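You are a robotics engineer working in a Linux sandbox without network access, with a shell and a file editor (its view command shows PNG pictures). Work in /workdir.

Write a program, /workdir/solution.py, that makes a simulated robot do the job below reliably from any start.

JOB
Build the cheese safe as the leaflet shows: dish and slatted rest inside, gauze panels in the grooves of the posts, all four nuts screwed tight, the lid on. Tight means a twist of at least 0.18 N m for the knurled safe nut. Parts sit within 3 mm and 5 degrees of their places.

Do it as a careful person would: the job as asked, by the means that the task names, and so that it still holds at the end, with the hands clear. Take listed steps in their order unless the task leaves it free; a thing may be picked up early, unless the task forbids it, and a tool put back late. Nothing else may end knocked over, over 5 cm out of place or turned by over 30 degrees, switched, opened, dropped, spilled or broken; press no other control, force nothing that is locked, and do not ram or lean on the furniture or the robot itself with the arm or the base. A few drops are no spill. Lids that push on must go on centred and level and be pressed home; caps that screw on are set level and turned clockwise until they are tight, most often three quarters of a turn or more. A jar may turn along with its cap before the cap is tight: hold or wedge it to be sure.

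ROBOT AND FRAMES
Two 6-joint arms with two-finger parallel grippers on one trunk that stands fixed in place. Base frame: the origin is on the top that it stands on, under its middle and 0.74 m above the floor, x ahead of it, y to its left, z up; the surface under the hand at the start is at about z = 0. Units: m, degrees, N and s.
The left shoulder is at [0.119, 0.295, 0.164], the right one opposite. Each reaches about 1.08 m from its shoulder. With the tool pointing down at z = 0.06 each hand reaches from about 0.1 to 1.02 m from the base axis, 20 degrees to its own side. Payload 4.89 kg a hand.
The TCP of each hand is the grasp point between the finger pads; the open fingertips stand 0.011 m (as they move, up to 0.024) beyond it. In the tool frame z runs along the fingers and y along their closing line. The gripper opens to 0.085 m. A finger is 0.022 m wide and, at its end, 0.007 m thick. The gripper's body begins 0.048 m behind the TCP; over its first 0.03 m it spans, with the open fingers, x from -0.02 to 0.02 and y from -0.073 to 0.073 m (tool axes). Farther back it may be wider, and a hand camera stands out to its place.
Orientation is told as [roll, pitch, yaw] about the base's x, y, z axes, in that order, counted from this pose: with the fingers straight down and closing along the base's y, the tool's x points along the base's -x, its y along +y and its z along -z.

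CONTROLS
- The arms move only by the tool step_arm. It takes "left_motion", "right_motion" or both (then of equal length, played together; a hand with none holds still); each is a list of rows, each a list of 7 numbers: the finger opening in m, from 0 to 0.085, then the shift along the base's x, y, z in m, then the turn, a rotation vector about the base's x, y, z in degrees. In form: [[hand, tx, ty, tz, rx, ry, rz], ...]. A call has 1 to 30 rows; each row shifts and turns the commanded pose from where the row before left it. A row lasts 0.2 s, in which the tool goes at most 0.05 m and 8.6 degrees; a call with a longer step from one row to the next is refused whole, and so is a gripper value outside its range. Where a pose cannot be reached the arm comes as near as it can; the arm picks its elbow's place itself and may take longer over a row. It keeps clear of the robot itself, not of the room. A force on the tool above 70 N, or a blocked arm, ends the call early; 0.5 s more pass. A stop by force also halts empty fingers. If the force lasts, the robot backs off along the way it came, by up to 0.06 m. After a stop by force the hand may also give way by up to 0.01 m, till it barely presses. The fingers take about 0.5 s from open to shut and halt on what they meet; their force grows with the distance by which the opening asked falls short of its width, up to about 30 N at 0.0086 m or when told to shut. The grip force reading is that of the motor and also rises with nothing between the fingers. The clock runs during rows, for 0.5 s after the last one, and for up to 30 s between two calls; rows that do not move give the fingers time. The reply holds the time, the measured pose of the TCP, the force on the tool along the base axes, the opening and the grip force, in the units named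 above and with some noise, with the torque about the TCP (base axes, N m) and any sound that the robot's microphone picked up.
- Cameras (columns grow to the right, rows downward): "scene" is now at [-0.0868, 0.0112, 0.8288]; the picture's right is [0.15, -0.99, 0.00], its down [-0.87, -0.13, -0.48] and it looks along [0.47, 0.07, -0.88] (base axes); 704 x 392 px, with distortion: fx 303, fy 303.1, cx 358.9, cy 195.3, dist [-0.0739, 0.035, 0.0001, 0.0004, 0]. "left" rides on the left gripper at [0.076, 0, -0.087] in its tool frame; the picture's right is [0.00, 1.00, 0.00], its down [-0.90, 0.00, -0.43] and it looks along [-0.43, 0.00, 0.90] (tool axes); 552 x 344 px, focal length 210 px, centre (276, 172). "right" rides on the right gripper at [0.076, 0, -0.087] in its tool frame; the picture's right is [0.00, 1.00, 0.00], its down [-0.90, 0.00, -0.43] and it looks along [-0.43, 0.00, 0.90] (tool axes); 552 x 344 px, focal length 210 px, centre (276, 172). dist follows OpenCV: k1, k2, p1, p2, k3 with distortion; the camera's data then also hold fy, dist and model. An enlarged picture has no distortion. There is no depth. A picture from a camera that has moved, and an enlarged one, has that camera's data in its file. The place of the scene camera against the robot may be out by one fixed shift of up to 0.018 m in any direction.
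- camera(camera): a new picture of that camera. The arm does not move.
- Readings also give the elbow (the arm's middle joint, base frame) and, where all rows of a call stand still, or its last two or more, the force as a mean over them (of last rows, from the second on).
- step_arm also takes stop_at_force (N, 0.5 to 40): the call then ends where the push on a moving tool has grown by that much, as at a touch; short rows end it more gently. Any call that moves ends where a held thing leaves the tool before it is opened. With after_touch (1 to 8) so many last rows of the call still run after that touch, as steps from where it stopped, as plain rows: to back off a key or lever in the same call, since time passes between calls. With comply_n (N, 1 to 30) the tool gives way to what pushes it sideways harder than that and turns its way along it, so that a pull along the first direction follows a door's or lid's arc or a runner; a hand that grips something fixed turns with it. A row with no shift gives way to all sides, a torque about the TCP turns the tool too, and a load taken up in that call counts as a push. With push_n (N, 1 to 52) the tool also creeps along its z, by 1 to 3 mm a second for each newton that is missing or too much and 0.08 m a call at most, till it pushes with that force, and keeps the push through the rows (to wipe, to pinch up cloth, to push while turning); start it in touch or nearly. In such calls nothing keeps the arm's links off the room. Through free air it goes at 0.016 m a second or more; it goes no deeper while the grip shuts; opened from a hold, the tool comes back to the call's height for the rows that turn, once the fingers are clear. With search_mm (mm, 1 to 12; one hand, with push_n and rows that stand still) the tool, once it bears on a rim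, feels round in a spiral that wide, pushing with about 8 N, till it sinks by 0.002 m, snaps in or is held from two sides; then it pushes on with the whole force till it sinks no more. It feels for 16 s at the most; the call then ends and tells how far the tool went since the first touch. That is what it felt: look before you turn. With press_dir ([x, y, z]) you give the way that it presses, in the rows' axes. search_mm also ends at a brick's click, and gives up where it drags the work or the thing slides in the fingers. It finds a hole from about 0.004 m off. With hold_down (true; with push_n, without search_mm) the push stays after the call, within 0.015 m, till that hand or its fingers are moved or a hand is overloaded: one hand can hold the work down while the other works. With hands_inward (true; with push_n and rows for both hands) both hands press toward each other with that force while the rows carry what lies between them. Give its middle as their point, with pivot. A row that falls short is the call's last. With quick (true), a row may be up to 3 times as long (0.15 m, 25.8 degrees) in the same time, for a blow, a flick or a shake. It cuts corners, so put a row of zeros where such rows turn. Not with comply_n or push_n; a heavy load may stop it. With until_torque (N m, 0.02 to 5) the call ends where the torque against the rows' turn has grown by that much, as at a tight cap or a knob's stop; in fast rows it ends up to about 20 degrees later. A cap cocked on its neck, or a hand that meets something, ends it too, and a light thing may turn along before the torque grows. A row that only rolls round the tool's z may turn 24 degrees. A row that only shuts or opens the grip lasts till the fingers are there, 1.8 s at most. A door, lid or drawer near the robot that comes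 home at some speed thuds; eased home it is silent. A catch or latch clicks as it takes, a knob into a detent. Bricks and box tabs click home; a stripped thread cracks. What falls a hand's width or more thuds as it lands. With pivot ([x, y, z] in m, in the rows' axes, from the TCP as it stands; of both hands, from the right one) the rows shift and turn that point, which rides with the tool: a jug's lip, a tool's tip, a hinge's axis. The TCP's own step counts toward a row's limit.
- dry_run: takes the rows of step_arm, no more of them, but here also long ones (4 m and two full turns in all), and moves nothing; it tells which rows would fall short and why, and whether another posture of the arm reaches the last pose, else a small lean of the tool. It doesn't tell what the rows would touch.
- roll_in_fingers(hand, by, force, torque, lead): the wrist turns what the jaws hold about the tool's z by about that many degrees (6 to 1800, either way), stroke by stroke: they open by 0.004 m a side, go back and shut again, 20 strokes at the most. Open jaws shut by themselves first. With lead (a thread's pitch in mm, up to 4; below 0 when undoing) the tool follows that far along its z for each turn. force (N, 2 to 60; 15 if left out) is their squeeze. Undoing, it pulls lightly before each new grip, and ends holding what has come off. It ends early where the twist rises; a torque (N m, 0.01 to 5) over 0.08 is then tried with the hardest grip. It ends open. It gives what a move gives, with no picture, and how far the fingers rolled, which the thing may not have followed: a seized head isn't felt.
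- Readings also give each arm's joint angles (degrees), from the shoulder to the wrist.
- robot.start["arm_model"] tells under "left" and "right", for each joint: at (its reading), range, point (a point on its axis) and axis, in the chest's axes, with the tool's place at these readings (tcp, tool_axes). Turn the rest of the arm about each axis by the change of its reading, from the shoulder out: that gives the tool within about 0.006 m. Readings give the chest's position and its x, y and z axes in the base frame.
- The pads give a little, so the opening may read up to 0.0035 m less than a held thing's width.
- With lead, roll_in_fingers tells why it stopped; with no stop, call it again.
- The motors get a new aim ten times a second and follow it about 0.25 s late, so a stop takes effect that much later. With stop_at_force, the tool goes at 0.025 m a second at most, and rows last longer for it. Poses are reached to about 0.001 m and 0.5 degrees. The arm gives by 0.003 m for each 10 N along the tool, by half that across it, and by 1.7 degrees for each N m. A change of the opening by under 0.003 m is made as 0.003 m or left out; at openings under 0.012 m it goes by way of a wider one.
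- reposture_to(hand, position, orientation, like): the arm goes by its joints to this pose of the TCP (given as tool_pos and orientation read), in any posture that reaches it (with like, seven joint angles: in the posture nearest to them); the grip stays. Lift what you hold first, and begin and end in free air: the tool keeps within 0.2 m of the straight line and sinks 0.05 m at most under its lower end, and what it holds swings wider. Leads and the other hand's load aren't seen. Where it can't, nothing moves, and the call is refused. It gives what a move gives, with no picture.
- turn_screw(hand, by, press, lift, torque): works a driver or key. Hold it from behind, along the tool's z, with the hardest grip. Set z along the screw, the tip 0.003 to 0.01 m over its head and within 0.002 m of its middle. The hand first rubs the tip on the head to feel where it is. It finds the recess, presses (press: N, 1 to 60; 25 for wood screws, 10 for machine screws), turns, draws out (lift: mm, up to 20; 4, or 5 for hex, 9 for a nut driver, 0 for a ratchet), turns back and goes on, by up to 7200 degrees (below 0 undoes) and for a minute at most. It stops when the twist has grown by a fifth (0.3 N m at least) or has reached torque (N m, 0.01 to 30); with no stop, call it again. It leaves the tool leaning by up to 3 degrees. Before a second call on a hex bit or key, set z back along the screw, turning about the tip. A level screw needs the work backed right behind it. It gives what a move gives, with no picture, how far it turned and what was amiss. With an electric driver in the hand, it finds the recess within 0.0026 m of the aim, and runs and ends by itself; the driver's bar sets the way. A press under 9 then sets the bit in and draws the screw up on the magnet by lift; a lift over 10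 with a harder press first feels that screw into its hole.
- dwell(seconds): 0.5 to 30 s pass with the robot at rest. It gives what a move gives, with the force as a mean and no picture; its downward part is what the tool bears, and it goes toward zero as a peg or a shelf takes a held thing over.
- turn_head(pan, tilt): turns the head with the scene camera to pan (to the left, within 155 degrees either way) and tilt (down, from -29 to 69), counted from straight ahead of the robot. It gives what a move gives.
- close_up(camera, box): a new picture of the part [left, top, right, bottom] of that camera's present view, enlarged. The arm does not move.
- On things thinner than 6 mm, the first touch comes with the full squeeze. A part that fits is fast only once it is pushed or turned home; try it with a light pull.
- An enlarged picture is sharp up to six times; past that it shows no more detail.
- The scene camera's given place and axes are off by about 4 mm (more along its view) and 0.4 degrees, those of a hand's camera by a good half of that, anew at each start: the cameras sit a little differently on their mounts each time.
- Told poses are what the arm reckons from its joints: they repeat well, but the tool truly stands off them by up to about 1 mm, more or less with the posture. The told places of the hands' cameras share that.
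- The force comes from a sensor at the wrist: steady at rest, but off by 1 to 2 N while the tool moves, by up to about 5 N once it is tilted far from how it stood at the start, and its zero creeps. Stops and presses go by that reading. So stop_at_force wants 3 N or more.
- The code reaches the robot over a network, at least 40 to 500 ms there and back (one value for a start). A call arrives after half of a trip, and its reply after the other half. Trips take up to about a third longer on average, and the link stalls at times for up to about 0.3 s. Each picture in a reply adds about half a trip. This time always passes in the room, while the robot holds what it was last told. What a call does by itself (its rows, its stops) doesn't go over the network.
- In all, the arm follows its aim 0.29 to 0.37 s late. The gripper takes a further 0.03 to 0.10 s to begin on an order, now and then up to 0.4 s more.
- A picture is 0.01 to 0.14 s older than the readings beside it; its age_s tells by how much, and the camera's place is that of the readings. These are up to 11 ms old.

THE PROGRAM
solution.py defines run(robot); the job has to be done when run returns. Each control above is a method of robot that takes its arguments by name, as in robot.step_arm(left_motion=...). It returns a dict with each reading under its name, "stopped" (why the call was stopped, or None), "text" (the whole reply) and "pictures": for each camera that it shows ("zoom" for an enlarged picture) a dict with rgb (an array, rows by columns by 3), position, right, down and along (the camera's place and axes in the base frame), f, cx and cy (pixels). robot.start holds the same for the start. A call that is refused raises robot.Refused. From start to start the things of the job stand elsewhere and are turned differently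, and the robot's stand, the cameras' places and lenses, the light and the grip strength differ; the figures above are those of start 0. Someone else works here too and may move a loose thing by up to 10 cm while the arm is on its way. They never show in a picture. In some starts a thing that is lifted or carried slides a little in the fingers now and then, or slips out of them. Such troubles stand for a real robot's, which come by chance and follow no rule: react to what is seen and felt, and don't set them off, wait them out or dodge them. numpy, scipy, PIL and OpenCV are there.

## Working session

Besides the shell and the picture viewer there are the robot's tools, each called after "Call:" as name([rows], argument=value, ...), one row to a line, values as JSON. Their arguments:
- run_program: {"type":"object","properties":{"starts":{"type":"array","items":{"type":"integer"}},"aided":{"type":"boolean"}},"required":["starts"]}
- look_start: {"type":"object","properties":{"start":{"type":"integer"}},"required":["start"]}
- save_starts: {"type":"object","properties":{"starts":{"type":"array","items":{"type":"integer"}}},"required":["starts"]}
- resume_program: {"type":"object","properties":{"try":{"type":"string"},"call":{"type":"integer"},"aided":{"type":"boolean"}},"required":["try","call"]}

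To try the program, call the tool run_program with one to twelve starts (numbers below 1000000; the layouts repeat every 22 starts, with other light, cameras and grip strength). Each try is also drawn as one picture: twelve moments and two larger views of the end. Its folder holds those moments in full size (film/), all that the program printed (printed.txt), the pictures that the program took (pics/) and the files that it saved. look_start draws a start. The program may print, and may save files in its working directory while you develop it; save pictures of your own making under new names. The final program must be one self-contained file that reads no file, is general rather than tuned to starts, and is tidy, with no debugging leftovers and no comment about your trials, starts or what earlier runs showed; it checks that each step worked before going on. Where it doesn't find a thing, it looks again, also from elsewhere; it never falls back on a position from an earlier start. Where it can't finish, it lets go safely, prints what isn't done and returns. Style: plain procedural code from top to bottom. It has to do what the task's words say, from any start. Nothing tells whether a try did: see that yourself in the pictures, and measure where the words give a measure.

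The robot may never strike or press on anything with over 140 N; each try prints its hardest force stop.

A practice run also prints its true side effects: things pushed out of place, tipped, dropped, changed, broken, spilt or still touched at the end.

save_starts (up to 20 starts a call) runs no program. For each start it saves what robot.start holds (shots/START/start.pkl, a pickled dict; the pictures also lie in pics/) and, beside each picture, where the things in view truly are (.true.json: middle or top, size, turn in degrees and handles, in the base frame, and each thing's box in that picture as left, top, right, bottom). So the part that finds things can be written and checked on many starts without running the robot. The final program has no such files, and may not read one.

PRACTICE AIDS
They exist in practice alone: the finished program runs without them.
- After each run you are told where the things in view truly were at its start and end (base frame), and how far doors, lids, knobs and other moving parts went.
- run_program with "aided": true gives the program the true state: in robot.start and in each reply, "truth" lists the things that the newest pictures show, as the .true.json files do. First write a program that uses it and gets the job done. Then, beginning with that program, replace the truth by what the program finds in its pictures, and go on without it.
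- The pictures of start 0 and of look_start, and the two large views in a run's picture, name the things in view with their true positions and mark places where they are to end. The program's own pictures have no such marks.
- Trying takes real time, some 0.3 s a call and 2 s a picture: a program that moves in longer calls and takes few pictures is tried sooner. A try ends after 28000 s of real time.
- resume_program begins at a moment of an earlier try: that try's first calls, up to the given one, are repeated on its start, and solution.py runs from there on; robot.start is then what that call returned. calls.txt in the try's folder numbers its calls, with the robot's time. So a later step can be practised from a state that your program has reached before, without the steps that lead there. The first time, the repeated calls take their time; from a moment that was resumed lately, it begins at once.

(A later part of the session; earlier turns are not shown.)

```bash
cd /workdir && cat src/d_see.py
```

```text
# ---------------------------------------------------------------- pictures

CAMERA = pose((0.0755, 0, -0.0872), np.c_[(0, 1, 0), (-0.9026, 0, -0.4305), (-0.4305, 0, 0.9026)])
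FOCAL, COLUMNS, ROWS = 210.3, 552, 344

# Colours as log brightness, log red over green and log green over blue, counted from the table's: middle and spread.
COLOURS = {
    "wood": ((-0.60, 0.24, 0.26), (0.60, 0.08, 0.14)),
    "green": ((-0.50, -0.22, 0.13), (0.65, 0.08, 0.13)),
    "white": ((-0.15, -0.02, -0.06), (0.40, 0.07, 0.09)),
    "brass": ((-1.05, 0.24, 0.68), (0.80, 0.15, 0.19)),
    "blue": ((-1.00, -0.65, -0.60), (0.80, 0.35, 0.28)),
}


def hand_solids():
    """Boxes round the fingers and the bodies of both grippers, as they stand."""
    each = []
    for hand in HANDS:
        w, tip = opening(hand) / 2, tip_reach(opening(hand))
        rows = [box(0, 0, 0.022, 0.042, -0.11, -0.047), cylinder(0, 0, 0.04, -0.28, -0.11)]
        for s in (-1, 1):
            rows += [box(0, s * (w + 0.0035), 0.012, 0.0043, tip - 0.04, tip + 0.001),
                     box(0, s * (w + 0.0065), 0.0095, 0.0075, tip - 0.04, tip - 0.004),
                     box(0, s * (w + 0.015), 0.017, 0.018, tip - 0.062, tip - 0.036),
                     box(0, s * (w / 2 + 0.036), 0.021, w / 2 + 0.03, -0.1, tip - 0.052)]
        each.append(placed(np.array(rows), tool(hand)))
    return joined(each)


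def as_picture(hand, shot):
    return {"hand": hand, "told": pose(shot["position"], np.c_[shot["right"], shot["down"], shot["along"]]),
            "f": shot["f"], "centre": np.array([shot["cx"], shot["cy"]]) - 0.5, "hands": hand_solids(),
            "log": np.log(shot["rgb"].astype(np.float32) + 8), "blurred": {}}


def picture(hand, points=None, most=5.0):
    """A new picture from a hand's camera, enlarged as far as it still shows these points."""
    if points is not None:
        local = apply(inverse(tool(hand) @ CAMERA @ now["mount"][hand]), points)
        size = np.array([COLUMNS, ROWS])
        uv = np.clip(FOCAL * local[:, :2] / np.maximum(local[:, 2:], 0.02) + size / 2, 0, size)
        half = size / 2 * max(((uv.max(0) - uv.min(0)) / size).max(), 1 / most)
        if half[0] < 0.45 * COLUMNS:
            middle = np.clip((uv.max(0) + uv.min(0)) / 2, half, size - half)
            frame = [int(round(v)) for v in (*(middle - half), *(middle + half))]
            return as_picture(hand, now["robot"].close_up(camera=hand, box=frame)["pictures"]["zoom"])
    return as_picture(hand, now["robot"].camera(camera=hand)["pictures"][hand])


def bounds(kind, T, margin):
    """The corners of a box round a part."""
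    solids = SHAPES[kind]["solids"]
    low, high = (solids[:, :3] - solids[:, 3:6]).min(0) - margin, (solids[:, :3] + solids[:, 3:6]).max(0) + margin
    return apply(T, np.stack(np.meshgrid(*np.c_[low, high]), -1).reshape(-1, 3))


def middle_of(kind, T):
    return bounds(kind, T, 0).mean(0)


def size_of(kind):
    """The radius of a sphere round a part."""
    return np.linalg.norm(SHAPES[kind]["points"] - middle_of(kind, np.eye(4)), axis=1).max()


def viewpoint(target, distance, yaw, lean, above=0.25):
    """The tool pose from which the camera has the target at this distance, clear of the fingers."""
    R = pointing(yaw, lean)
    return pose(target - R @ apply(CAMERA, distance * unit([0, -above, 1])), R)


def camera_of(pic):
    return pic["told"] @ now["mount"][pic["hand"]]


def project(pic, points):
    local = apply(inverse(camera_of(pic)), points)
    return pic["f"] * local[..., :2] / np.maximum(local[..., 2:], 1e-3) + pic["centre"]


def on_plane(pic, uv, z):
    """The points at height z that these pixels show."""
    C = camera_of(pic)
    uv = (np.asarray(uv, float) - pic["centre"]) / pic["f"]
    rays = np.concatenate([uv, np.ones_like(uv[..., :1])], -1) @ C[:3, :3].T
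    return C[:3, 3] + rays * ((z - C[2, 3]) / np.minimum(rays[..., 2:], -1e-3))


def in_frame(uv, margin=2):
    return (uv[..., 0] > margin) & (uv[..., 0] < COLUMNS - 1 - margin) & (uv[..., 1] > margin) & (uv[..., 1] < ROWS - 1 - margin)


def sample(image, uv):
    return cv2.remap(image, uv.astype(np.float32), None, cv2.INTER_LINEAR, borderMode=cv2.BORDER_REPLICATE)


def blurred(pic, sigma):
    if sigma not in pic["blurred"]:
        pic["blurred"][sigma] = cv2.GaussianBlur(pic["log"], (0, 0), sigma)
    return pic["blurred"][sigma]


def first_hit(eye, points, solids):
    """For each point, the share of the way to it at which a ray from the eye first meets a solid; 1 where it meets none."""
    axes, middle, half, is_round = solids
    half = (half - 0.0006)[:, None]
    origin = (eye - middle)[:, None] @ axes
    ray = (points - eye)[None] @ axes + 1e-12
    near, far = np.minimum((-half - origin) / ray, (half - origin) / ray), np.maximum((-half - origin) / ray, (half - origin) / ray)
    a, b = (ray[..., :2] ** 2).sum(2), (ray[..., :2] * origin[..., :2]).sum(2)
    root = b * b - a * ((origin[..., :2] ** 2).sum(2) - half[..., 0] ** 2)
    near[is_round, :, 0] = np.where(root > 0, (-b - np.sqrt(np.abs(root))) / a, 9)[is_round]
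    far[is_round, :, 0] = ((-b + np.sqrt(np.abs(root))) / a)[is_round]
    near, far = near.max(2), far.min(2)
    return np.where((near < far) & (far > 0), near, 1.0).min(0, initial=1.0)


def hidden(eye, points, solids):
    """Which of these points the solids hide from the eye."""
    return first_hit(eye, points, solids) < 1


def obstacles(ignore):
    """The solids that may hide something."""
    return solids_of([name for name in things if name not in ignore and len(SHAPES[things[name]["kind"]]["points"])])


def in_sight(kind, T, pic, others, points):
    """Which points of a part are in the picture and not hidden by the part itself, the fingers or the others."""
    seen = in_frame(project(pic, points), 4)
    for solids in (placed(SHAPES[kind]["solids"], T), pic["hands"], others):
        seen[seen] = ~hidden(camera_of(pic)[:3, 3], points[seen], solids)
    return seen


# ---------------------------------------------------------------- fitting a part's edges

def edges_in_view(kind, T, pic, others, keep=None):
    """The edge points of a part that this picture can show, and for each the direction across its edge."""
    model, eye = SHAPES[kind], camera_of(pic)[:3, 3]
    points, tangents = [model["points"]], [model["tangents"]]
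    for x, y, radius, z0, z1 in model["barrels"]:
        to_eye = (apply(inverse(T), eye) - (x, y, 0)) * (1, 1, 0)
        lean = radius / max(np.linalg.norm(to_eye), radius * 1.01)
        heights = np.linspace(z0, z1, int(np.clip((z1 - z0) / 0.002, 3, 12)))
        for s in (-1, 1):
            rim = (x, y, 0) + radius * (lean * unit(to_eye) + s * np.sqrt(1 - lean ** 2) * np.cross(Z, unit(to_eye)))
            points.append(rim + heights[:, None] * Z)
            tangents.append(np.tile(Z, (len(heights), 1)))
    points, tangents = np.vstack(points), np.vstack(tangents)
    if keep is not None:
        points, tangents = points[keep(points)], tangents[keep(points)]
    points, tangents = apply(T, points), tangents @ T[:3, :3].T
    across = np.cross(unit(points - eye), tangents)
    seen = in_sight(kind, T, pic, others, points) & (np.linalg.norm(across, axis=1) > 0.12)
    return points[seen], unit(across[seen])


def edge_profiles(pic, points, across, reach):
    """How strong an edge the picture shows at each offset from each point; also the offsets and a pixel's size."""
    eye = camera_of(pic)
    pixel = np.median((points - eye[:3, 3]) @ eye[:3, 2]) / pic["f"]
    sigma = 0.8 if reach < 14 * pixel else 1.6
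    step = max(0.6 * sigma * pixel, reach / 45)
    count = int(np.ceil(max(reach, 3 * pixel) / step)) + 2
    offsets = np.arange(-count, count + 1) * step
    along = np.cross(across, unit(points - eye[:3, 3]))
    line_points = points[:, None] + offsets[None, :, None] * across[:, None]
    colour = sum(sample(blurred(pic, sigma), project(pic, line_points + k * pixel * along[:, None])) for k in (-1.5, 0, 1.5)) / 3
    slope = np.gradient(colour, axis=1) * (sigma + 0.8) * pixel / step
    brightness = slope.mean(2, keepdims=True)
    strength = np.sqrt(brightness[..., 0] ** 2 + 2 * ((slope - brightness) ** 2).sum(2))
    return strength * in_frame(project(pic, line_points)), offsets, pixel


def edge_peaks(strength, offsets, count=4):
    """The clearest few edges on each profile: their offsets, and weights from 0 to 1."""
    before, here, after = strength[:, :-2], strength[:, 1:-1], strength[:, 2:]
    floor = np.percentile(strength, 30, axis=1)[:, None]
    height = np.where((here > before) & (here >= after), np.maximum(here - floor, 0), 0)
    where = offsets[1:-1] + 0.5 * (offsets[1] - offsets[0]) * (before - after) / np.minimum(before + after - 2 * here, -1e-9)
    best = np.argsort(-height, axis=1)[:, :count]
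    height, where = np.take_along_axis(height, best, 1), np.take_along_axis(where, best, 1)
    return np.where(height > 0, where, 1.0), height ** 2 / (height ** 2 + 0.04 ** 2) * np.sqrt(height / (height[:, :1] + 1e-9))


def nudged(T, step, pivot):
    """The pose after a small shift and turn (radians) about the pivot."""
    R = Rotation.from_rotvec(step[3:6]).as_matrix()
    return pose(pivot + step[:3] + R @ (T[:3, 3] - pivot), R @ T[:3, :3])


def fit(kind, T, pics, slack, about=None, axes=None, ignore=(), keep=None, calibrate=False):
    """Fits a part's edges to the pictures. Returns its pose and the share of its edges that were found.

    slack says how far the first guess may be off: three shifts and three turns, along the given axes and about the
    given point. With calibrate, the camera's seat on its hand is fitted too.
    """
    others = obstacles(ignore)
    pivot = middle_of(kind, T) if about is None else np.array(about)
    spread = np.kron(np.eye(2), np.eye(3) if axes is None else axes) * np.r_[slack[:3], np.radians(slack[3:])]
    spread = np.block([[spread, np.zeros((6, 6))],
                       [np.zeros((6, 6)), np.diag([0.003] * 3 + [0.006] * 3) * (1 if calibrate else 1e-4)]])
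    hand, total, share = pics[0]["hand"], np.zeros(12), 0.0
    chance = np.random.default_rng(0)
    for stage, reach in enumerate((None, 0.005, 0.0025, 0.0015, 0.0015)):
        views = []
        for pic in pics:
            points, across = edges_in_view(kind, T, pic, others, keep)
            if len(points) >= 8:
                C = camera_of(pic)
                effect = np.c_[across, np.cross(points - pivot, across), -across @ C[:3, :3],
                               -np.cross(points - C[:3, 3], across) @ C[:3, :3]] @ spread
                views.append((pic, points, across, effect))
        if not views:
            return T, 0.0
        effect = np.vstack([view[3] for view in views])
        if stage == 0:
            reach = min(2.2 * np.percentile(np.linalg.norm(effect, axis=1), 90), 0.02)
            step = best_guess(views, reach, chance) if reach > 0.003 else np.zeros(12)
        else:
            profiles = [edge_profiles(pic, points, across, reach) for pic, points, across, _ in views]
            peaks = [edge_peaks(strength, offsets) for strength, offsets, _ in profiles]
            where, weight = np.vstack([p[0] for p in peaks]), np.vstack([p[1] for p in peaks])
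            pixel = np.concatenate([np.full(len(p[0]), p[2]) for p in profiles])
            tolerance = np.hypot(reach / 5, 0.6 * pixel)[:, None]
            step = np.zeros(12)
            for _ in range(6):
                match = weight * np.exp(-0.5 * ((where - (effect @ step)[:, None]) / tolerance) ** 2)
                belief = match / (match.sum(1, keepdims=True) + 0.15) / (3 * tolerance) ** 2
                step = np.linalg.solve(effect.T @ (belief.sum(1)[:, None] * effect) + np.eye(12),
                                       effect.T @ (belief * where).sum(1) - total)
            share = found_share(match.max(1), effect[:, :6])
        total += step
        T = nudged(T, spread[:6, :6] @ step[:6], pivot)
        pivot = pivot + spread[:3, :6] @ step[:6]
        if calibrate:
            now["mount"][hand] = now["mount"][hand] @ nudged(np.eye(4), spread[6:, 6:] @ step[6:], np.zeros(3))
    return T, share


def found_share(found, effect):
    """The share of the edges that were found, marked down where those that fix one direction are missing."""
    floor = 4e-6 * np.eye(6)
    weakest = np.linalg.eigvals(np.linalg.solve(effect.T @ effect + floor, effect.T @ (found[:, None] * effect) + found.mean() * floor))
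    now["weak"] = "%.2f %.2f %d" % (found.mean(), weakest.real.min(), len(found))  # dev
    return np.sqrt(found.mean() * max(weakest.real.min(), 0))


def best_guess(views, reach, chance):
    """Of many small changes of a pose, the one that lays most edge points on edges of the pictures."""
    tables = []
    for pic, points, across, effect in views:
        pick = slice(None, None, 1 + len(points) * len(views) // 260)
        strength, offsets, _ = edge_profiles(pic, points[pick], across[pick], reach)
        strength = np.maximum(strength - np.percentile(strength, 40, axis=1)[:, None], 0)
        tables.append((strength ** 2 / (strength ** 2 + 0.05 ** 2), offsets, effect[pick]))
    guesses = np.zeros((1, 12))
    for scatter, blur in ((1.0, 0.0012), (0.35, 0.0007), (0.12, 0.0004), (0.05, 0.0003)):
        guesses = np.vstack([guesses, guesses[chance.integers(len(guesses), size=2500)] + scatter * chance.normal(size=(2500, 12))])
        score, count = 0.0, 0
        for table, offsets, effect in tables:
            step = offsets[1] - offsets[0]
            table = cv2.GaussianBlur(table.astype(np.float32), (0, 1), blur / step)
            index = np.clip(np.round((guesses @ effect.T - offsets[0]) / step).astype(int), 0, len(offsets) - 1)
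            score, count = score + table[np.arange(len(table)), index].sum(1), count + len(table)
        guesses = guesses[np.argsort(-(score / count - 0.003 * (guesses ** 2).sum(1)))[:25]]
    return guesses[0]


# ---------------------------------------------------------------- finding a part on the table

def tints(pic):
    """The picture's colours, counted from the table's."""
    if "tints" not in pic:
        log = blurred(pic, 0.8)
        tint = np.dstack([log.mean(2), log[..., 0] - log[..., 1], log[..., 1] - log[..., 2]])
        if pic["f"] < 1.05 * FOCAL:
            places = on_plane(pic, np.dstack(np.meshgrid(np.arange(0, COLUMNS, 4), np.arange(0, ROWS, 4))), 0)
            near = tint[::4, ::4][(np.abs(places[..., 0] - 0.33) < 0.33) & (np.abs(places[..., 1] - 0.05) < 0.65)]
            warm = near[(near[:, 1] > 0.02) & (near[:, 2] > 0.04) & (near[:, 2] < 0.45)]
            if len(warm) > 800:
                now["table", pic["hand"]] = np.median(warm[warm[:, 0] > np.percentile(warm[:, 0], 55)], axis=0)
        pic["tints"] = tint - np.float32(now.get(("table", pic["hand"]), (5.0, 0.17, 0.22)))
    return pic["tints"]


def likeness(pic, colour):
    middle, spread = COLOURS[colour]
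    return np.exp(-0.5 * (((tints(pic) - middle) / spread) ** 2).sum(2)).astype(np.float32)


def depths(pic, solids):
    """For each pixel, how far ahead of the camera it meets these solids, up to a metre."""
    coarse = np.dstack(np.meshgrid(np.arange(2, COLUMNS, 4), np.arange(2, ROWS, 4)))
    ends = apply(camera_of(pic), np.dstack([(coarse - pic["centre"]) / pic["f"], np.ones(coarse.shape[:2])]))
    return cv2.resize(np.float32([first_hit(camera_of(pic)[:3, 3], row, solids) for row in ends]), (COLUMNS, ROWS))


def ground_grid(pic, area, z, cell):
    """Points of a level grid over the area, where they lie in the picture, and which of them it shows."""
    xs, ys = np.arange(area[0], area[1], cell), np.arange(area[2], area[3], cell)
    points = np.dstack([*np.meshgrid(xs, ys, indexing="ij"), np.full((len(xs), len(ys)), z)])
    uv = project(pic, points)
    return points, uv, in_frame(uv) & (sample(depths(pic, pic["hands"]), uv) > 0.9)


def search(kind, pic, area, resting, yaws, count=3):
    """The likeliest poses of a part that rests in the area (x from, x to, y from, y to), from one picture."""
    model = SHAPES[kind]
    points, tangents = apply(resting, model["points"]), model["tangents"] @ resting[:3, :3].T
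    face = apply(resting, model["faces"])
    top = face[:, 2].max()
    face = face[face[:, 2] > top - 0.001][:40]
    level = np.flatnonzero((np.abs(tangents[:, 2]) < 0.3) & (np.abs(points[:, 2] - top) < 0.002))
    pick = level[np.linspace(0, len(level) - 1, min(len(level), 90)).astype(int)]
    points, tangents = points[pick], tangents[pick]
    radius = np.hypot(points[:, 0], points[:, 1]).max()
    cell = np.clip(radius / 45, 0.001, 0.003)
    pad = int(radius / cell) + 3
    grid, uv, shown = ground_grid(pic, np.array(area) + np.array([-1, 1, -1, 1]) * pad * cell, top, cell)
    flat = cv2.GaussianBlur(sample(blurred(pic, 0.8), uv), (0, 0), 0.7)
    gx, gy = np.gradient(flat, axis=(0, 1))
    slopes = [np.linalg.norm(gx * np.cos(a) + gy * np.sin(a), axis=2) for a in np.radians(np.arange(12) * 15)]
    edges = []
    for k in range(12):
        strength = np.maximum(slopes[k] - slopes[k - 6], 0) * shown
        edges.append(cv2.GaussianBlur(np.float32(strength / (strength + 0.05)), (0, 0), 0.9))
    paint = np.float32(sample(likeness(pic, model["colour"]), uv) * shown)
    size = np.array(shown.shape) - 2 * pad

    def gathered(maps, offsets):
        return sum(m[pad + i:pad + i + size[0], pad + j:pad + j + size[1]] for m, (i, j) in zip(maps, offsets)) / len(offsets)

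    best, best_yaw = np.zeros(size, np.float32), np.zeros(size)
    for yaw in yaws:
        R = turn(yaw * Z)
        sector = np.round((np.degrees(np.arctan2(tangents[:, 1], tangents[:, 0])) + yaw + 90) / 15).astype(int) % 12
        score = gathered([edges[k] for k in sector], np.round((points @ R.T)[:, :2] / cell).astype(int))
        score = score * (0.1 + gathered([paint] * len(face), np.round((face @ R.T)[:, :2] / cell).astype(int)))
        best_yaw[score > best] = yaw
        best = np.maximum(best, score)
    found = []
    for _ in range(count):
        i, j = np.unravel_index(best.argmax(), best.shape)
        found.append(pose(grid[pad + i, pad + j] * (1, 1, 0), yaw=best_yaw[i, j]) @ resting)
        cv2.circle(best, (int(j), int(i)), int(0.015 / cell), 0, -1)
    return found


def colour_share(kind, T, pic, ignore=()):
    """How much of the part's faces has its colour in the picture."""
    points = apply(T, SHAPES[kind]["faces"])
    points = points[in_sight(kind, T, pic, obstacles(ignore), points)]
    if len(points) < 5:
        return 0.0
    return np.mean(sample(likeness(pic, SHAPES[kind]["colour"]), project(pic, points)[None]) > 0.08)



# ---------------------------------------------------------------- finding a part that may lie any way up

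LOOKS = Rotation.random(300, random_state=0).as_matrix()[:, 0]
LANDINGS = np.array([turn(vector) for vector in (0 * X, 180 * X, 90 * X, -90 * X, 90 * Y, -90 * Y)])


def probes(kind):
    """A few of a part's edge points with their tangents and of its face points, and from which directions each shows."""
    model = SHAPES[kind]
    pick, knurls = np.linspace(0, len(model["points"]) - 1, 70).astype(int), np.reshape(model.get("knurls", []), (-1, 3))
    points, body = np.vstack([model["points"][pick], knurls, model["faces"][:50]]), placed(model["solids"], np.eye(4))
    tangents = np.vstack([model["tangents"][pick], np.tile(Z, (len(knurls), 1))])
    shows = np.array([~hidden(look, points, body) for look in LOOKS])
    return np.float32(points - middle_of(kind, np.eye(4))), np.float32(tangents), shows


def same_colour(colour, ignore):
    """The solids of the known parts that have this colour."""
    parts = [(thing["kind"], thing["pose"]) for name, thing in things.items() if name not in (*ignore, "safe")]
    if "safe" in things and "safe" not in ignore:
        parts += [(kind, things["safe"]["pose"] @ T) for kind, T in [("base", np.eye(4)), *now["built"].values()]]
    return joined([placed(SHAPES[kind]["solids"], T) for kind, T in parts if SHAPES[kind]["colour"] == colour])


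def clues(pic, colour, depth, novel, blur):
    """For each pixel: the direction of the edges near it as a doubled angle, the part's colour, and the known depth.

    Edges and colour count less where they are not novel, as a known part of that colour stands there.
    """
    gy, gx = np.gradient(blurred(pic, max(0.8, blur / 3)), axis=(0, 1))
    xx, yy, xy = (cv2.GaussianBlur((a * b).sum(2), (0, 0), blur) for a, b in ((gx, gx), (gy, gy), (gx, gy)))
    strength = (xx + yy + 0.004 / blur ** 2) / (0.6 + 0.4 * novel)
    paint = cv2.GaussianBlur(np.float32(likeness(pic, colour) > 0.08) * (1 + novel), (0, 0), blur)
    return np.float32(np.dstack([(yy - xx) / strength, -2 * xy / strength, paint - 1, depth]))


def agreement(marks, turns, middles, pic, maps):
    """How well a picture bears out each of many poses of a part."""
    points, tangents, shows = marks
    C, edges = camera_of(pic), len(tangents)
    R, t = np.float32(C[:3, :3].T @ turns), np.float32(apply(inverse(C), middles))
    local = R @ points.T + t[:, :, None]
    rays = local[:, :2] / np.maximum(local[:, 2:], 0.02)
    found = sample(maps, pic["f"] * rays.transpose(0, 2, 1) + pic["centre"])
    seen = shows[(-(t[:, None] @ R)[:, 0] @ LOOKS.T).argmax(1)] & (local[:, 2] < found[..., 3] - 0.002)
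    seen &= in_frame(pic["f"] * rays.transpose(0, 2, 1) + pic["centre"])
    along = R @ tangents.T
    u, v = (along[:, :2] - rays[..., :edges] * along[:, 2:]).transpose(1, 0, 2)
    match = (found[:, :edges, 0] * (u * u - v * v) + found[:, :edges, 1] * 2 * u * v) / (u * u + v * v + 0.05)
    return (((match - 0.15) * seen[:, :edges]).sum(1) / (seen[:, :edges].sum(1) + 0.3 * edges)
            + 0.4 * (found[:, edges:, 2] * seen[:, edges:]).sum(1) / (seen[:, edges:].sum(1) + 15))


def hunt(kind, pics, place, radius, ignore):
    """The likeliest few poses of a part that lies near a place, any way up, on the table or on the known things."""
    marks, colour, chance = probes(kind), SHAPES[kind]["colour"], np.random.default_rng(0)
    solids = solids_of([name for name in things if name not in ignore and things[name]["kind"] != "cloth"])
    known = [np.minimum(depths(pic, solids), np.where(depths(pic, pic["hands"]) < 0.9, 0, 1)) for pic in pics]
    novel = [cv2.erode(np.float32(depths(pic, same_colour(colour, ignore)) > 0.99), np.ones((5, 5))) for pic in pics]
    across = np.arange(-radius - 0.12, radius + 0.12, 0.005)
    ground = np.dstack([*np.meshgrid(place[0] + across, place[1] + across), np.zeros((len(across), len(across)))])
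    bearing = solids_of([name for name in things if name not in (*ignore, "cloth", "mast", "leaflet", "furniture")])
    floor = np.float32([100 * (1 - first_hit(place * (1, 1, 0) + 100 * Z, row, bearing)) for row in ground])
    size, number = size_of(kind), 30000
    lean = chance.normal(size=(number, 3)) * (1, 1, 0) * chance.choice((2, 8, 30), (number, 1))
    turns = turn(chance.uniform(0, 360, (number, 1)) * Z) @ turn(lean) @ LANDINGS[chance.integers(6, size=number)]
    middles = place + chance.uniform(-radius, radius, (number, 3))
    for stage, blur in enumerate((0.006, 0.006, 0.004, 0.004, 0.0025, 0.0025, 0.0015, 0.0015, 0.001)):
        blur = min(blur, size / 5)
        if stage:
            parent = np.r_[np.arange(len(turns)), chance.integers(len(turns), size=5000)]
            scatter = blur * chance.uniform(0.2, 1.5, (len(parent), 1)) * (np.arange(len(parent)) >= len(turns))[:, None]
            turns = turn(np.degrees(1.3 * scatter / size) * chance.normal(size=(len(parent), 3))) @ turns[parent]
            middles = middles[parent] + scatter * chance.normal(size=(len(parent), 3))
        spots = (turns @ marks[0].T).transpose(0, 2, 1)
        resting = (sample(floor, (spots[..., :2] + middles[:, None, :2] - place[:2] - across[0]) / 0.005) - spots[..., 2])
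        middles[:, 2] = np.clip(middles[:, 2], np.percentile(resting, 90, axis=1) - 0.004, resting.max(1) + 0.01)
        score = 0
        for pic, depth, new in zip(pics, known, novel):
            maps = clues(pic, colour, depth, new, max(blur * pic["f"] / np.linalg.norm(camera_of(pic)[:3, 3] - place), 1.0))
            score = score + agreement(marks, turns, middles, pic, maps)
        alike = distinct(score, np.c_[middles, size * turns[:, :, 2]], 1.5 * blur + 0.002, 240 // (stage + 1))
        best = np.union1d(alike, distinct(score, middles, 0.025, 30 // (stage + 1) + 3))
        turns, middles, score = turns[best], middles[best], score[best]
    now["hunt"] = score[distinct(score, middles, 0.025, 3)] / len(pics)  # dev
    return [pose(middles[k], turns[k]) @ pose(-middle_of(kind, np.eye(4))) for k in distinct(score, middles, 0.025, 3)]


def distinct(score, features, gap, count):
    """The numbers of the best poses, leaving out those whose features are close to a better one's."""
    order, best = np.argsort(-score)[:6000], []
    while len(order) and len(best) < count:
        best.append(order[0])
        order = order[np.linalg.norm(features[order] - features[order[0]], axis=1) > gap]
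    return best
```

```bash
cd /workdir && cat src/e_find.py
```

```text
# ---------------------------------------------------------------- looking

TABLE = (0.0, 0.75, -0.6, 0.72)
GOOD = 0.36

# For each kind: the height that it usually stands at, how far it may then lean, and the turns that look different.
STANDS = {
    "safe": (0.0, 0.15, range(0, 180, 3)), "dish": (0.004, 10.0, [0]), "rest": (0.004, 4.0, range(0, 180, 4)),
    "post": (TRAY_TOP, 1.0, range(0, 360, 10)), "long": (TRAY_TOP, 1.0, range(0, 180, 3)),
    "short": (TRAY_TOP, 1.0, range(0, 180, 3)), "frame": (0.018, 0.5, range(0, 180, 3)),
    "lid": (TRAY_TOP, 1.0, range(0, 180, 3)), "nut": (0.004, 6.0, [0]), "rack": (0.0, 0.15, range(0, 360, 3)),
}


def angle_between(a, b):
    return np.degrees(np.arccos(np.clip(unit(a) @ unit(b), -1, 1)))


def view_is_free(hand, T, target, ignore):
    eye = (T @ CAMERA)[:3, 3]
    arms = [p for p in (posture(hand, T), posture(OTHER[hand], tool(OTHER[hand]))) if p]
    spheres = np.vstack([np.vstack(arm_spheres(p)) for p in arms] + [moved(tool(OTHER[hand]), hand_spheres(OPEN))])
    others = solids_of([name for name in things if name not in ignore])
    return sphere_gap(beads(target, eye, 0.01, 12)[:-3], spheres) > 0 and not hidden(eye, target[None], others)[0]


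def look_at(hand, target, distance, earlier=(), ignore=()):
    """Brings a hand's camera to where it sees the target, from another side than in the earlier pictures."""
    roll, options = posture(hand, tool(hand))["roll"], []
    for farther, lean, yaw in itertools.product((0, 0.05), (10, -12, 34, 52), range(-180, 180, 20)):
        T = viewpoint(target, distance + farther, yaw, lean)
        p, ray = posture(hand, T), (T @ CAMERA)[:3, 3] - target
        if p and all(angle_between(ray, camera_of(pic)[:3, 3] - target) > 21 for pic in earlier):
            cost = abs(p["roll"] - roll) / 120 + abs(p["roll"]) / 300 + abs(lean - 10) / 40 + 30 * farther
            options.append((cost + 5 * (not view_is_free(hand, T, target, ignore)), T))
    for _, T in sorted(options, key=lambda option: option[0]):
        way = clearance(hand, [T]) > 0.015 and route(hand, T)
        if way and is_taken(hand, way):
            return send(hand, way)
    return False


def fits(kind, T, pics, slack, ignore=(), **options):
    """The part's pose in the pictures and how sure that is, which is less where the colour is not the part's."""
    T, share = fit(kind, T, pics, slack, ignore=ignore, **options)
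    colour = max(colour_share(kind, T, pic, ignore) for pic in pics)
    log("   fit", kind, show(T), "share %.2f" % share, now.get("weak"), "colour %.2f" % colour, "zoom %.1f" % (pics[-1]["f"] / FOCAL))
    return T, share * min(0.6 + 0.7 * colour, 1.0)


def slack_of(kind, shift, lean):
    """How far the pose of a part that stands about upright may be off."""
    spin = 0.001 if kind in ROUND else min(np.degrees(shift / np.abs(SHAPES[kind]["points"][:, 0]).max()), 6)
    return shift, shift, min(shift, 0.0006 + 0.0006 * lean), lean, 0.1 if kind in PANELS else lean, spin


def measure(hand, name, shift):
    """Fits a thing in a close picture near its known pose. Returns the picture, or None when the thing is not there."""
    kind, T = things[name]["kind"], things[name]["pose"]
    pic = picture(hand, bounds(kind, T, 0.004 + 2 * shift))
    slack = slack_of(kind, shift, 0.7 if kind in ROUND else STANDS[kind][1]) if tilt_of(T) < 5 else (0.0012,) * 3 + (0.7,) * 3
    T, share = fits(kind, T, [pic], slack, [name], axes=T[:3, :3])
    if share < GOOD:
        return None
    things[name]["pose"] = T
    return pic


def spot(hand, kind, pic, area):
    """Searches an area of a picture for an upright thing and checks the best matches in close pictures."""
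    height, lean, yaws = STANDS[kind]
    slack = slack_of(kind, 0.003, lean)
    matches = [fits(kind, T, [pic], slack) for T in search(kind, pic, area, pose(height * Z), yaws)]
    for T, share in sorted(matches, key=lambda match: -match[1]):
        if share > 0.7 * GOOD:
            close = picture(hand, bounds(kind, T, 0.012))
            T, share = fits(kind, T, [close], slack)
            if share > GOOD + 0.05:
                now["first seen"][kind] = close
                return note(kind, kind, T)


def area_round(place, radius):
    return (max(place[0] - radius, TABLE[0]), min(place[0] + radius, TABLE[1]),
            max(place[1] - radius, TABLE[2]), min(place[1] + radius, TABLE[3]))


def two_views(hand, name, kind, place, radius, distance):
    """Pictures a place from two sides."""
    corners, pics = place + (radius + 0.8 * size_of(kind)) * np.array(list(itertools.product((-1, 1), (-1, 1), (-0.3, 0.3)))), []
    for _ in range(2):
        if look_at(hand, place, distance, pics, [name]):
            pics.append(picture(hand, corners))
    return pics


def look_alikes(kind, T):
    """A pose of a part, and the other poses that are easily taken for it."""
    middle = pose(middle_of(kind, np.eye(4)))
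    spins = {"post": [90 * Z, 180 * Z, 270 * Z], "short": [90 * Y], "dish": [180 * X]}.get(kind, [])
    poses = [T] + [T @ middle @ pose(R=turn(spin)) @ inverse(middle) for spin in spins]
    if kind == "nut":
        poses.append(T @ NUT_TURNED_OVER)
        poses += [pose(middle_of(kind, T), turn(yaw * Z) @ turn(90 * Y)) @ inverse(middle) for yaw in range(0, 360, 30)]
    return poses


def identify(name, kind, pics, starts):
    """The likeliest pose of a part near these first guesses, any way up, and how sure that is."""
    apart_from = [other for other in things if other not in (name, "cloth") and not (things[other]["kind"] == kind == "nut")]
    options, others = [], solids_of(apart_from)
    for T in starts:
        if kind == "nut" and len(options) > 2 and max(option[1] for option in options) > 0.56:
            break
        for shift, lean in ((0.003, 7) if kind == "nut" else (0.002, 5), (0.002, 2)):
            T, share = fits(kind, T, pics, (shift,) * 3 + (lean,) * 3, [name])
        gap = solid_gap(moved(T, part_spheres(kind)), others)
        log("option", show(T), "%.2f gap %.1f" % (share, gap * 1e3))
        options.append((share - 25 * np.clip(abs(gap), 0.0015, 0.005), share, T))
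    _, share, T = max(options, key=lambda option: option[0])
    if kind in OVERTURNS and T[2, 2] < 0:
        T = T @ OVERTURNS[kind]
    if kind in ROUND:
        T[:3, :3] = turn(np.degrees(np.arctan2(T[1, 2], T[0, 2])) * Z) @ turn(tilt_of(T) * Y)
    if tilt_of(T) < (18 if kind in ROUND else 4):
        level = pose(middle_of(kind, T), yaw=yaw_of(T)) @ pose(-middle_of(kind, np.eye(4)))
        level, level_share = fits(kind, level, pics, (0.002,) * 3 + (0.01, 0.01, 1), [name])
        T, share = (level, level_share) if level_share > share - 0.04 else (T, share)
    log("inspected", name, len(pics), show(T), "%.2f" % share, "hunt", now["hunt"].round(2))
    built = [middle_of(kind, things["safe"]["pose"] @ there) for other, there in now["built"].values() if other == kind]
    return T, share * all(np.linalg.norm(middle_of(kind, T) - middle) > 0.015 for middle in built)


def confirm(hand, name):
    """Looks closely at a thing that is thought to lie at its noted place, and forgets it when it is not there."""
    kind = things[name]["kind"]
    place = middle_of(kind, things[name]["pose"])
    pics, share = two_views(hand, name, kind, place, 0.02, 0.135 + 1.3 * size_of(kind)), 0.0
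    keep_pics(name, pics, now.get("keep"), place, 0.02)  # dev
    if pics:
        T, share = identify(name, kind, pics, [things[name]["pose"]] + look_alikes(kind, hunt(kind, pics, place, 0.02, [name])[0]))
    if share < GOOD + 0.06:
        del things[name]
        return False
    for other in [n for n in things if things[n]["kind"] == kind and apart(things[n]["pose"], T)[0] < 0.02]:
        del things[other]
    note(name, kind, T)
    return True


def guesses(name, kind, pics, place):
    """Poses round a place at which these pictures may show a part, the likeliest first."""
    spots = [spot for pic in pics for spot in brass_spots(pic, area_round(place, 0.2))] if kind == "nut" else []
    log("spots", np.round(spots, 3).tolist())
    twice = [(a + b) / 2 for a, b in itertools.combinations(spots, 2) if np.linalg.norm(a - b) < 0.02]
    once = [a for a in spots if all(np.linalg.norm(a - b) > 0.02 for b in twice)]
    keep_pics(name, pics, now.get("keep"), place, 0.13)  # dev
    hunted = [identify(name, kind, pics, look_alikes(kind, T)[:4]) for T in hunt(kind, pics, place, 0.13, [name])] if pics else []
    likely = [T for T, share in sorted(hunted, key=lambda match: -match[1])[:2] if share > 0.8 * GOOD]
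    return [pose(spot * (1, 1, 0)) for spot in twice] + likely + [pose(spot * (1, 1, 0)) for spot in once[:2]]


def locate(name, kind, near):
    """Looks for a thing round a place, and then over the table in ever wider circles."""
    things.pop(name, None)
    near = np.array([near[0], near[1], 0.03])
    cells = [np.array([x, y, 0.03]) for x in (0.12, 0.32, 0.52) for y in np.arange(-0.48, 0.7, 0.2)]
    cells = [cell for cell in sorted(cells, key=lambda cell: np.linalg.norm(cell - near)) if np.linalg.norm(cell - near) < 0.5]
    for place in [near] + cells:
        if now["working"] is None or SIDE[now["working"]] * place[1] < -0.12 and not any(now["held"].values()):
            work_with("left" if place[1] > 0 else "right")
        for T in guesses(name, kind, two_views(now["working"], name, kind, place, 0.13, 0.33), place):
            note(name, kind, T)
            if confirm(now["working"], name):
                return
    raise Trouble("the %s was not found" % name)


def lookout(hand, target):
    """A high tool pose from which the camera sees the target, with the arm's first joint as it stands."""
    wrist = now["foot"][hand] + turn(posture(hand, tool(hand))["pan"] * Z) @ (0.38, -SIDE[hand] * OFFSET, 0.63)
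    R = DOWN
    for _ in range(4):
        eye = wrist + R @ (CAMERA[:3, 3] + WRIST * Z)
        R = swing(DOWN @ CAMERA[:3, :3] @ unit([0, -0.25, 1]), unit(target - eye)) @ DOWN
    return pose(wrist + WRIST * R[:, 2], R)


def survey(hand, wanted, area):
    """Looks over an area from above, without swinging the shoulder across things that are not yet known."""
    middle = np.array([area[0] + area[1], area[2] + area[3], 0.06]) / 2
    for offset in ((0, 0, 0), (-0.12, 0, 0), (0.12, 0, 0), (0, 0.15, 0), (0, -0.15, 0)):
        send(hand, arc(hand, tool(hand), lookout(hand, middle + offset)) or [])
        pic = picture(hand)
        for name in wanted:
            if name not in things:
                spot(hand, name, pic, area)
        if all(name in things for name in wanted):
            return pic
    raise Trouble("the %s was not found" % " and the ".join(name for name in wanted if name not in things))


def note_cloth(pic):
    """Notes a heap of blue cloth as a hill of cylinders, so that the arms keep off it."""
    cell = 0.004
    grid, uv, shown = ground_grid(pic, TABLE[:2] + (TABLE[2] - 0.15, 0.0), 0.02, cell)
    mask = np.uint8((sample(likeness(pic, "blue"), uv) > 0.15) & shown)
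    count, labels, sizes, _ = cv2.connectedComponentsWithStats(cv2.morphologyEx(mask, cv2.MORPH_CLOSE, np.ones((5, 5))))
    heaps = [k for k in range(1, count) if sizes[k, 4] * cell ** 2 > 0.008]
    if not heaps:
        return
    rim = max(cv2.findContours(np.uint8(labels == max(heaps, key=lambda k: sizes[k, 4])), cv2.RETR_EXTERNAL, cv2.CHAIN_APPROX_NONE)[0], key=len)
    depth = cv2.distanceTransform(cv2.drawContours(0 * mask, [rim], 0, 1, -1), cv2.DIST_L2, 5) * cell
    solids = []
    for inset, height in ((0.004, 0.03), (0.025, 0.065), (0.045, 0.10), (0.06, 0.13)):
        left = depth - inset
        for _ in range(6 if inset < 0.01 else 2):
            i, j = np.unravel_index(left.argmax(), left.shape)
            if left[i, j] > 0.004:
                solids.append(cylinder(*grid[i, j, :2], left[i, j], 0, height))
                left = cv2.circle(left, (int(j), int(i)), int(left[i, j] / cell), 0, -1)
    SHAPES["cloth"] = shape(solids)
    note("cloth", "cloth", np.eye(4))


def brass_spots(pic, area):
    """The middles of the nut-sized brass patches that a picture shows in the area, but for those of known things."""
    cell = 0.0015
    grid, uv, shown = ground_grid(pic, area, 0.013, cell)
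    brass = np.float32((sample(likeness(pic, "brass") - likeness(pic, "wood"), uv) > 0.1) & shown)
    disc = cv2.getStructuringElement(cv2.MORPH_ELLIPSE, (17, 17))
    filled, spots = cv2.filter2D(brass, -1, disc / disc.sum()), []
    while filled.max() > 0.35 and len(spots) < 8:
        i, j = np.unravel_index(filled.argmax(), filled.shape)
        near = np.linalg.norm(grid - grid[i, j], axis=2) < 0.018
        spots.append(grid[near & (brass > 0)].mean(0))
        filled[np.linalg.norm(grid - spots[-1], axis=2) < 0.023] = 0
    known = solids_of([name for name in things if things[name]["kind"] in ("nut", "safe")])
    return [spot for spot in spots if not hidden(camera_of(pic)[:3, 3], spot[None], known)[0]]


def calibrate(hand):
    """Finds how the camera sits on its hand, from views of the base with the hand rolled, and from a touch on it."""
    above, pics = things["safe"]["pose"][:3, 3] + 0.25 * Z, []
    pan = posture(hand, pose(above, DOWN))["pan"]
    for roll in (-120, 120, 0):
        T = pose(above, pointing(pan + roll))
        way = route(hand, T)
        if way:
            travel(hand, T, way)
            pics.append(measure(hand, "safe", 0.003))
    if len(pics) < 2 or None in pics:
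        raise Trouble("the %s camera has no good view of the base" % hand)
    base, _ = fits("safe", things["safe"]["pose"], pics, (0.003, 0.003, 0.002, 0.1, 0.1, 1.0), ["safe"], calibrate=True)
    things["safe"]["pose"] = base
    touches = [base @ pose((0.042 * side, 0, BASE_TOP + tip_reach(0)), pointing(yaw)) for side in (1, -1) for yaw in (90, -90)]
    touch = max(touches, key=lambda T: min(clearance(hand, [raised(T, h) for h in (0.01, 0.08, 0.15)], 0.0), 0.012) - apart(T, tool(hand))[1] / 1e5)
    set_grip(hand, 0.0)
    travel(hand, raised(touch, 0.018))
    if creep(hand, raised(touch, -0.015)):
        raise Trouble("the %s hand did not feel the base" % hand)
    error = tool(hand)[2, 3] - touch[2, 3]
    send(hand, line(tool(hand), raised(touch, 0.15), 0.03), still=0)
    if abs(error) > 0.014:
        raise Trouble("the %s hand felt the base at a wrong height" % hand)
    things["safe"]["pose"] = raised(base, error)
    now["mount"][hand] = inverse(CAMERA) @ pose(-error * Z) @ CAMERA @ now["mount"][hand]
    log("mount", hand, show(now["mount"][hand]), len(pics), "touch error %.1f" % (error * 1e3), show(things["safe"]["pose"]))
```

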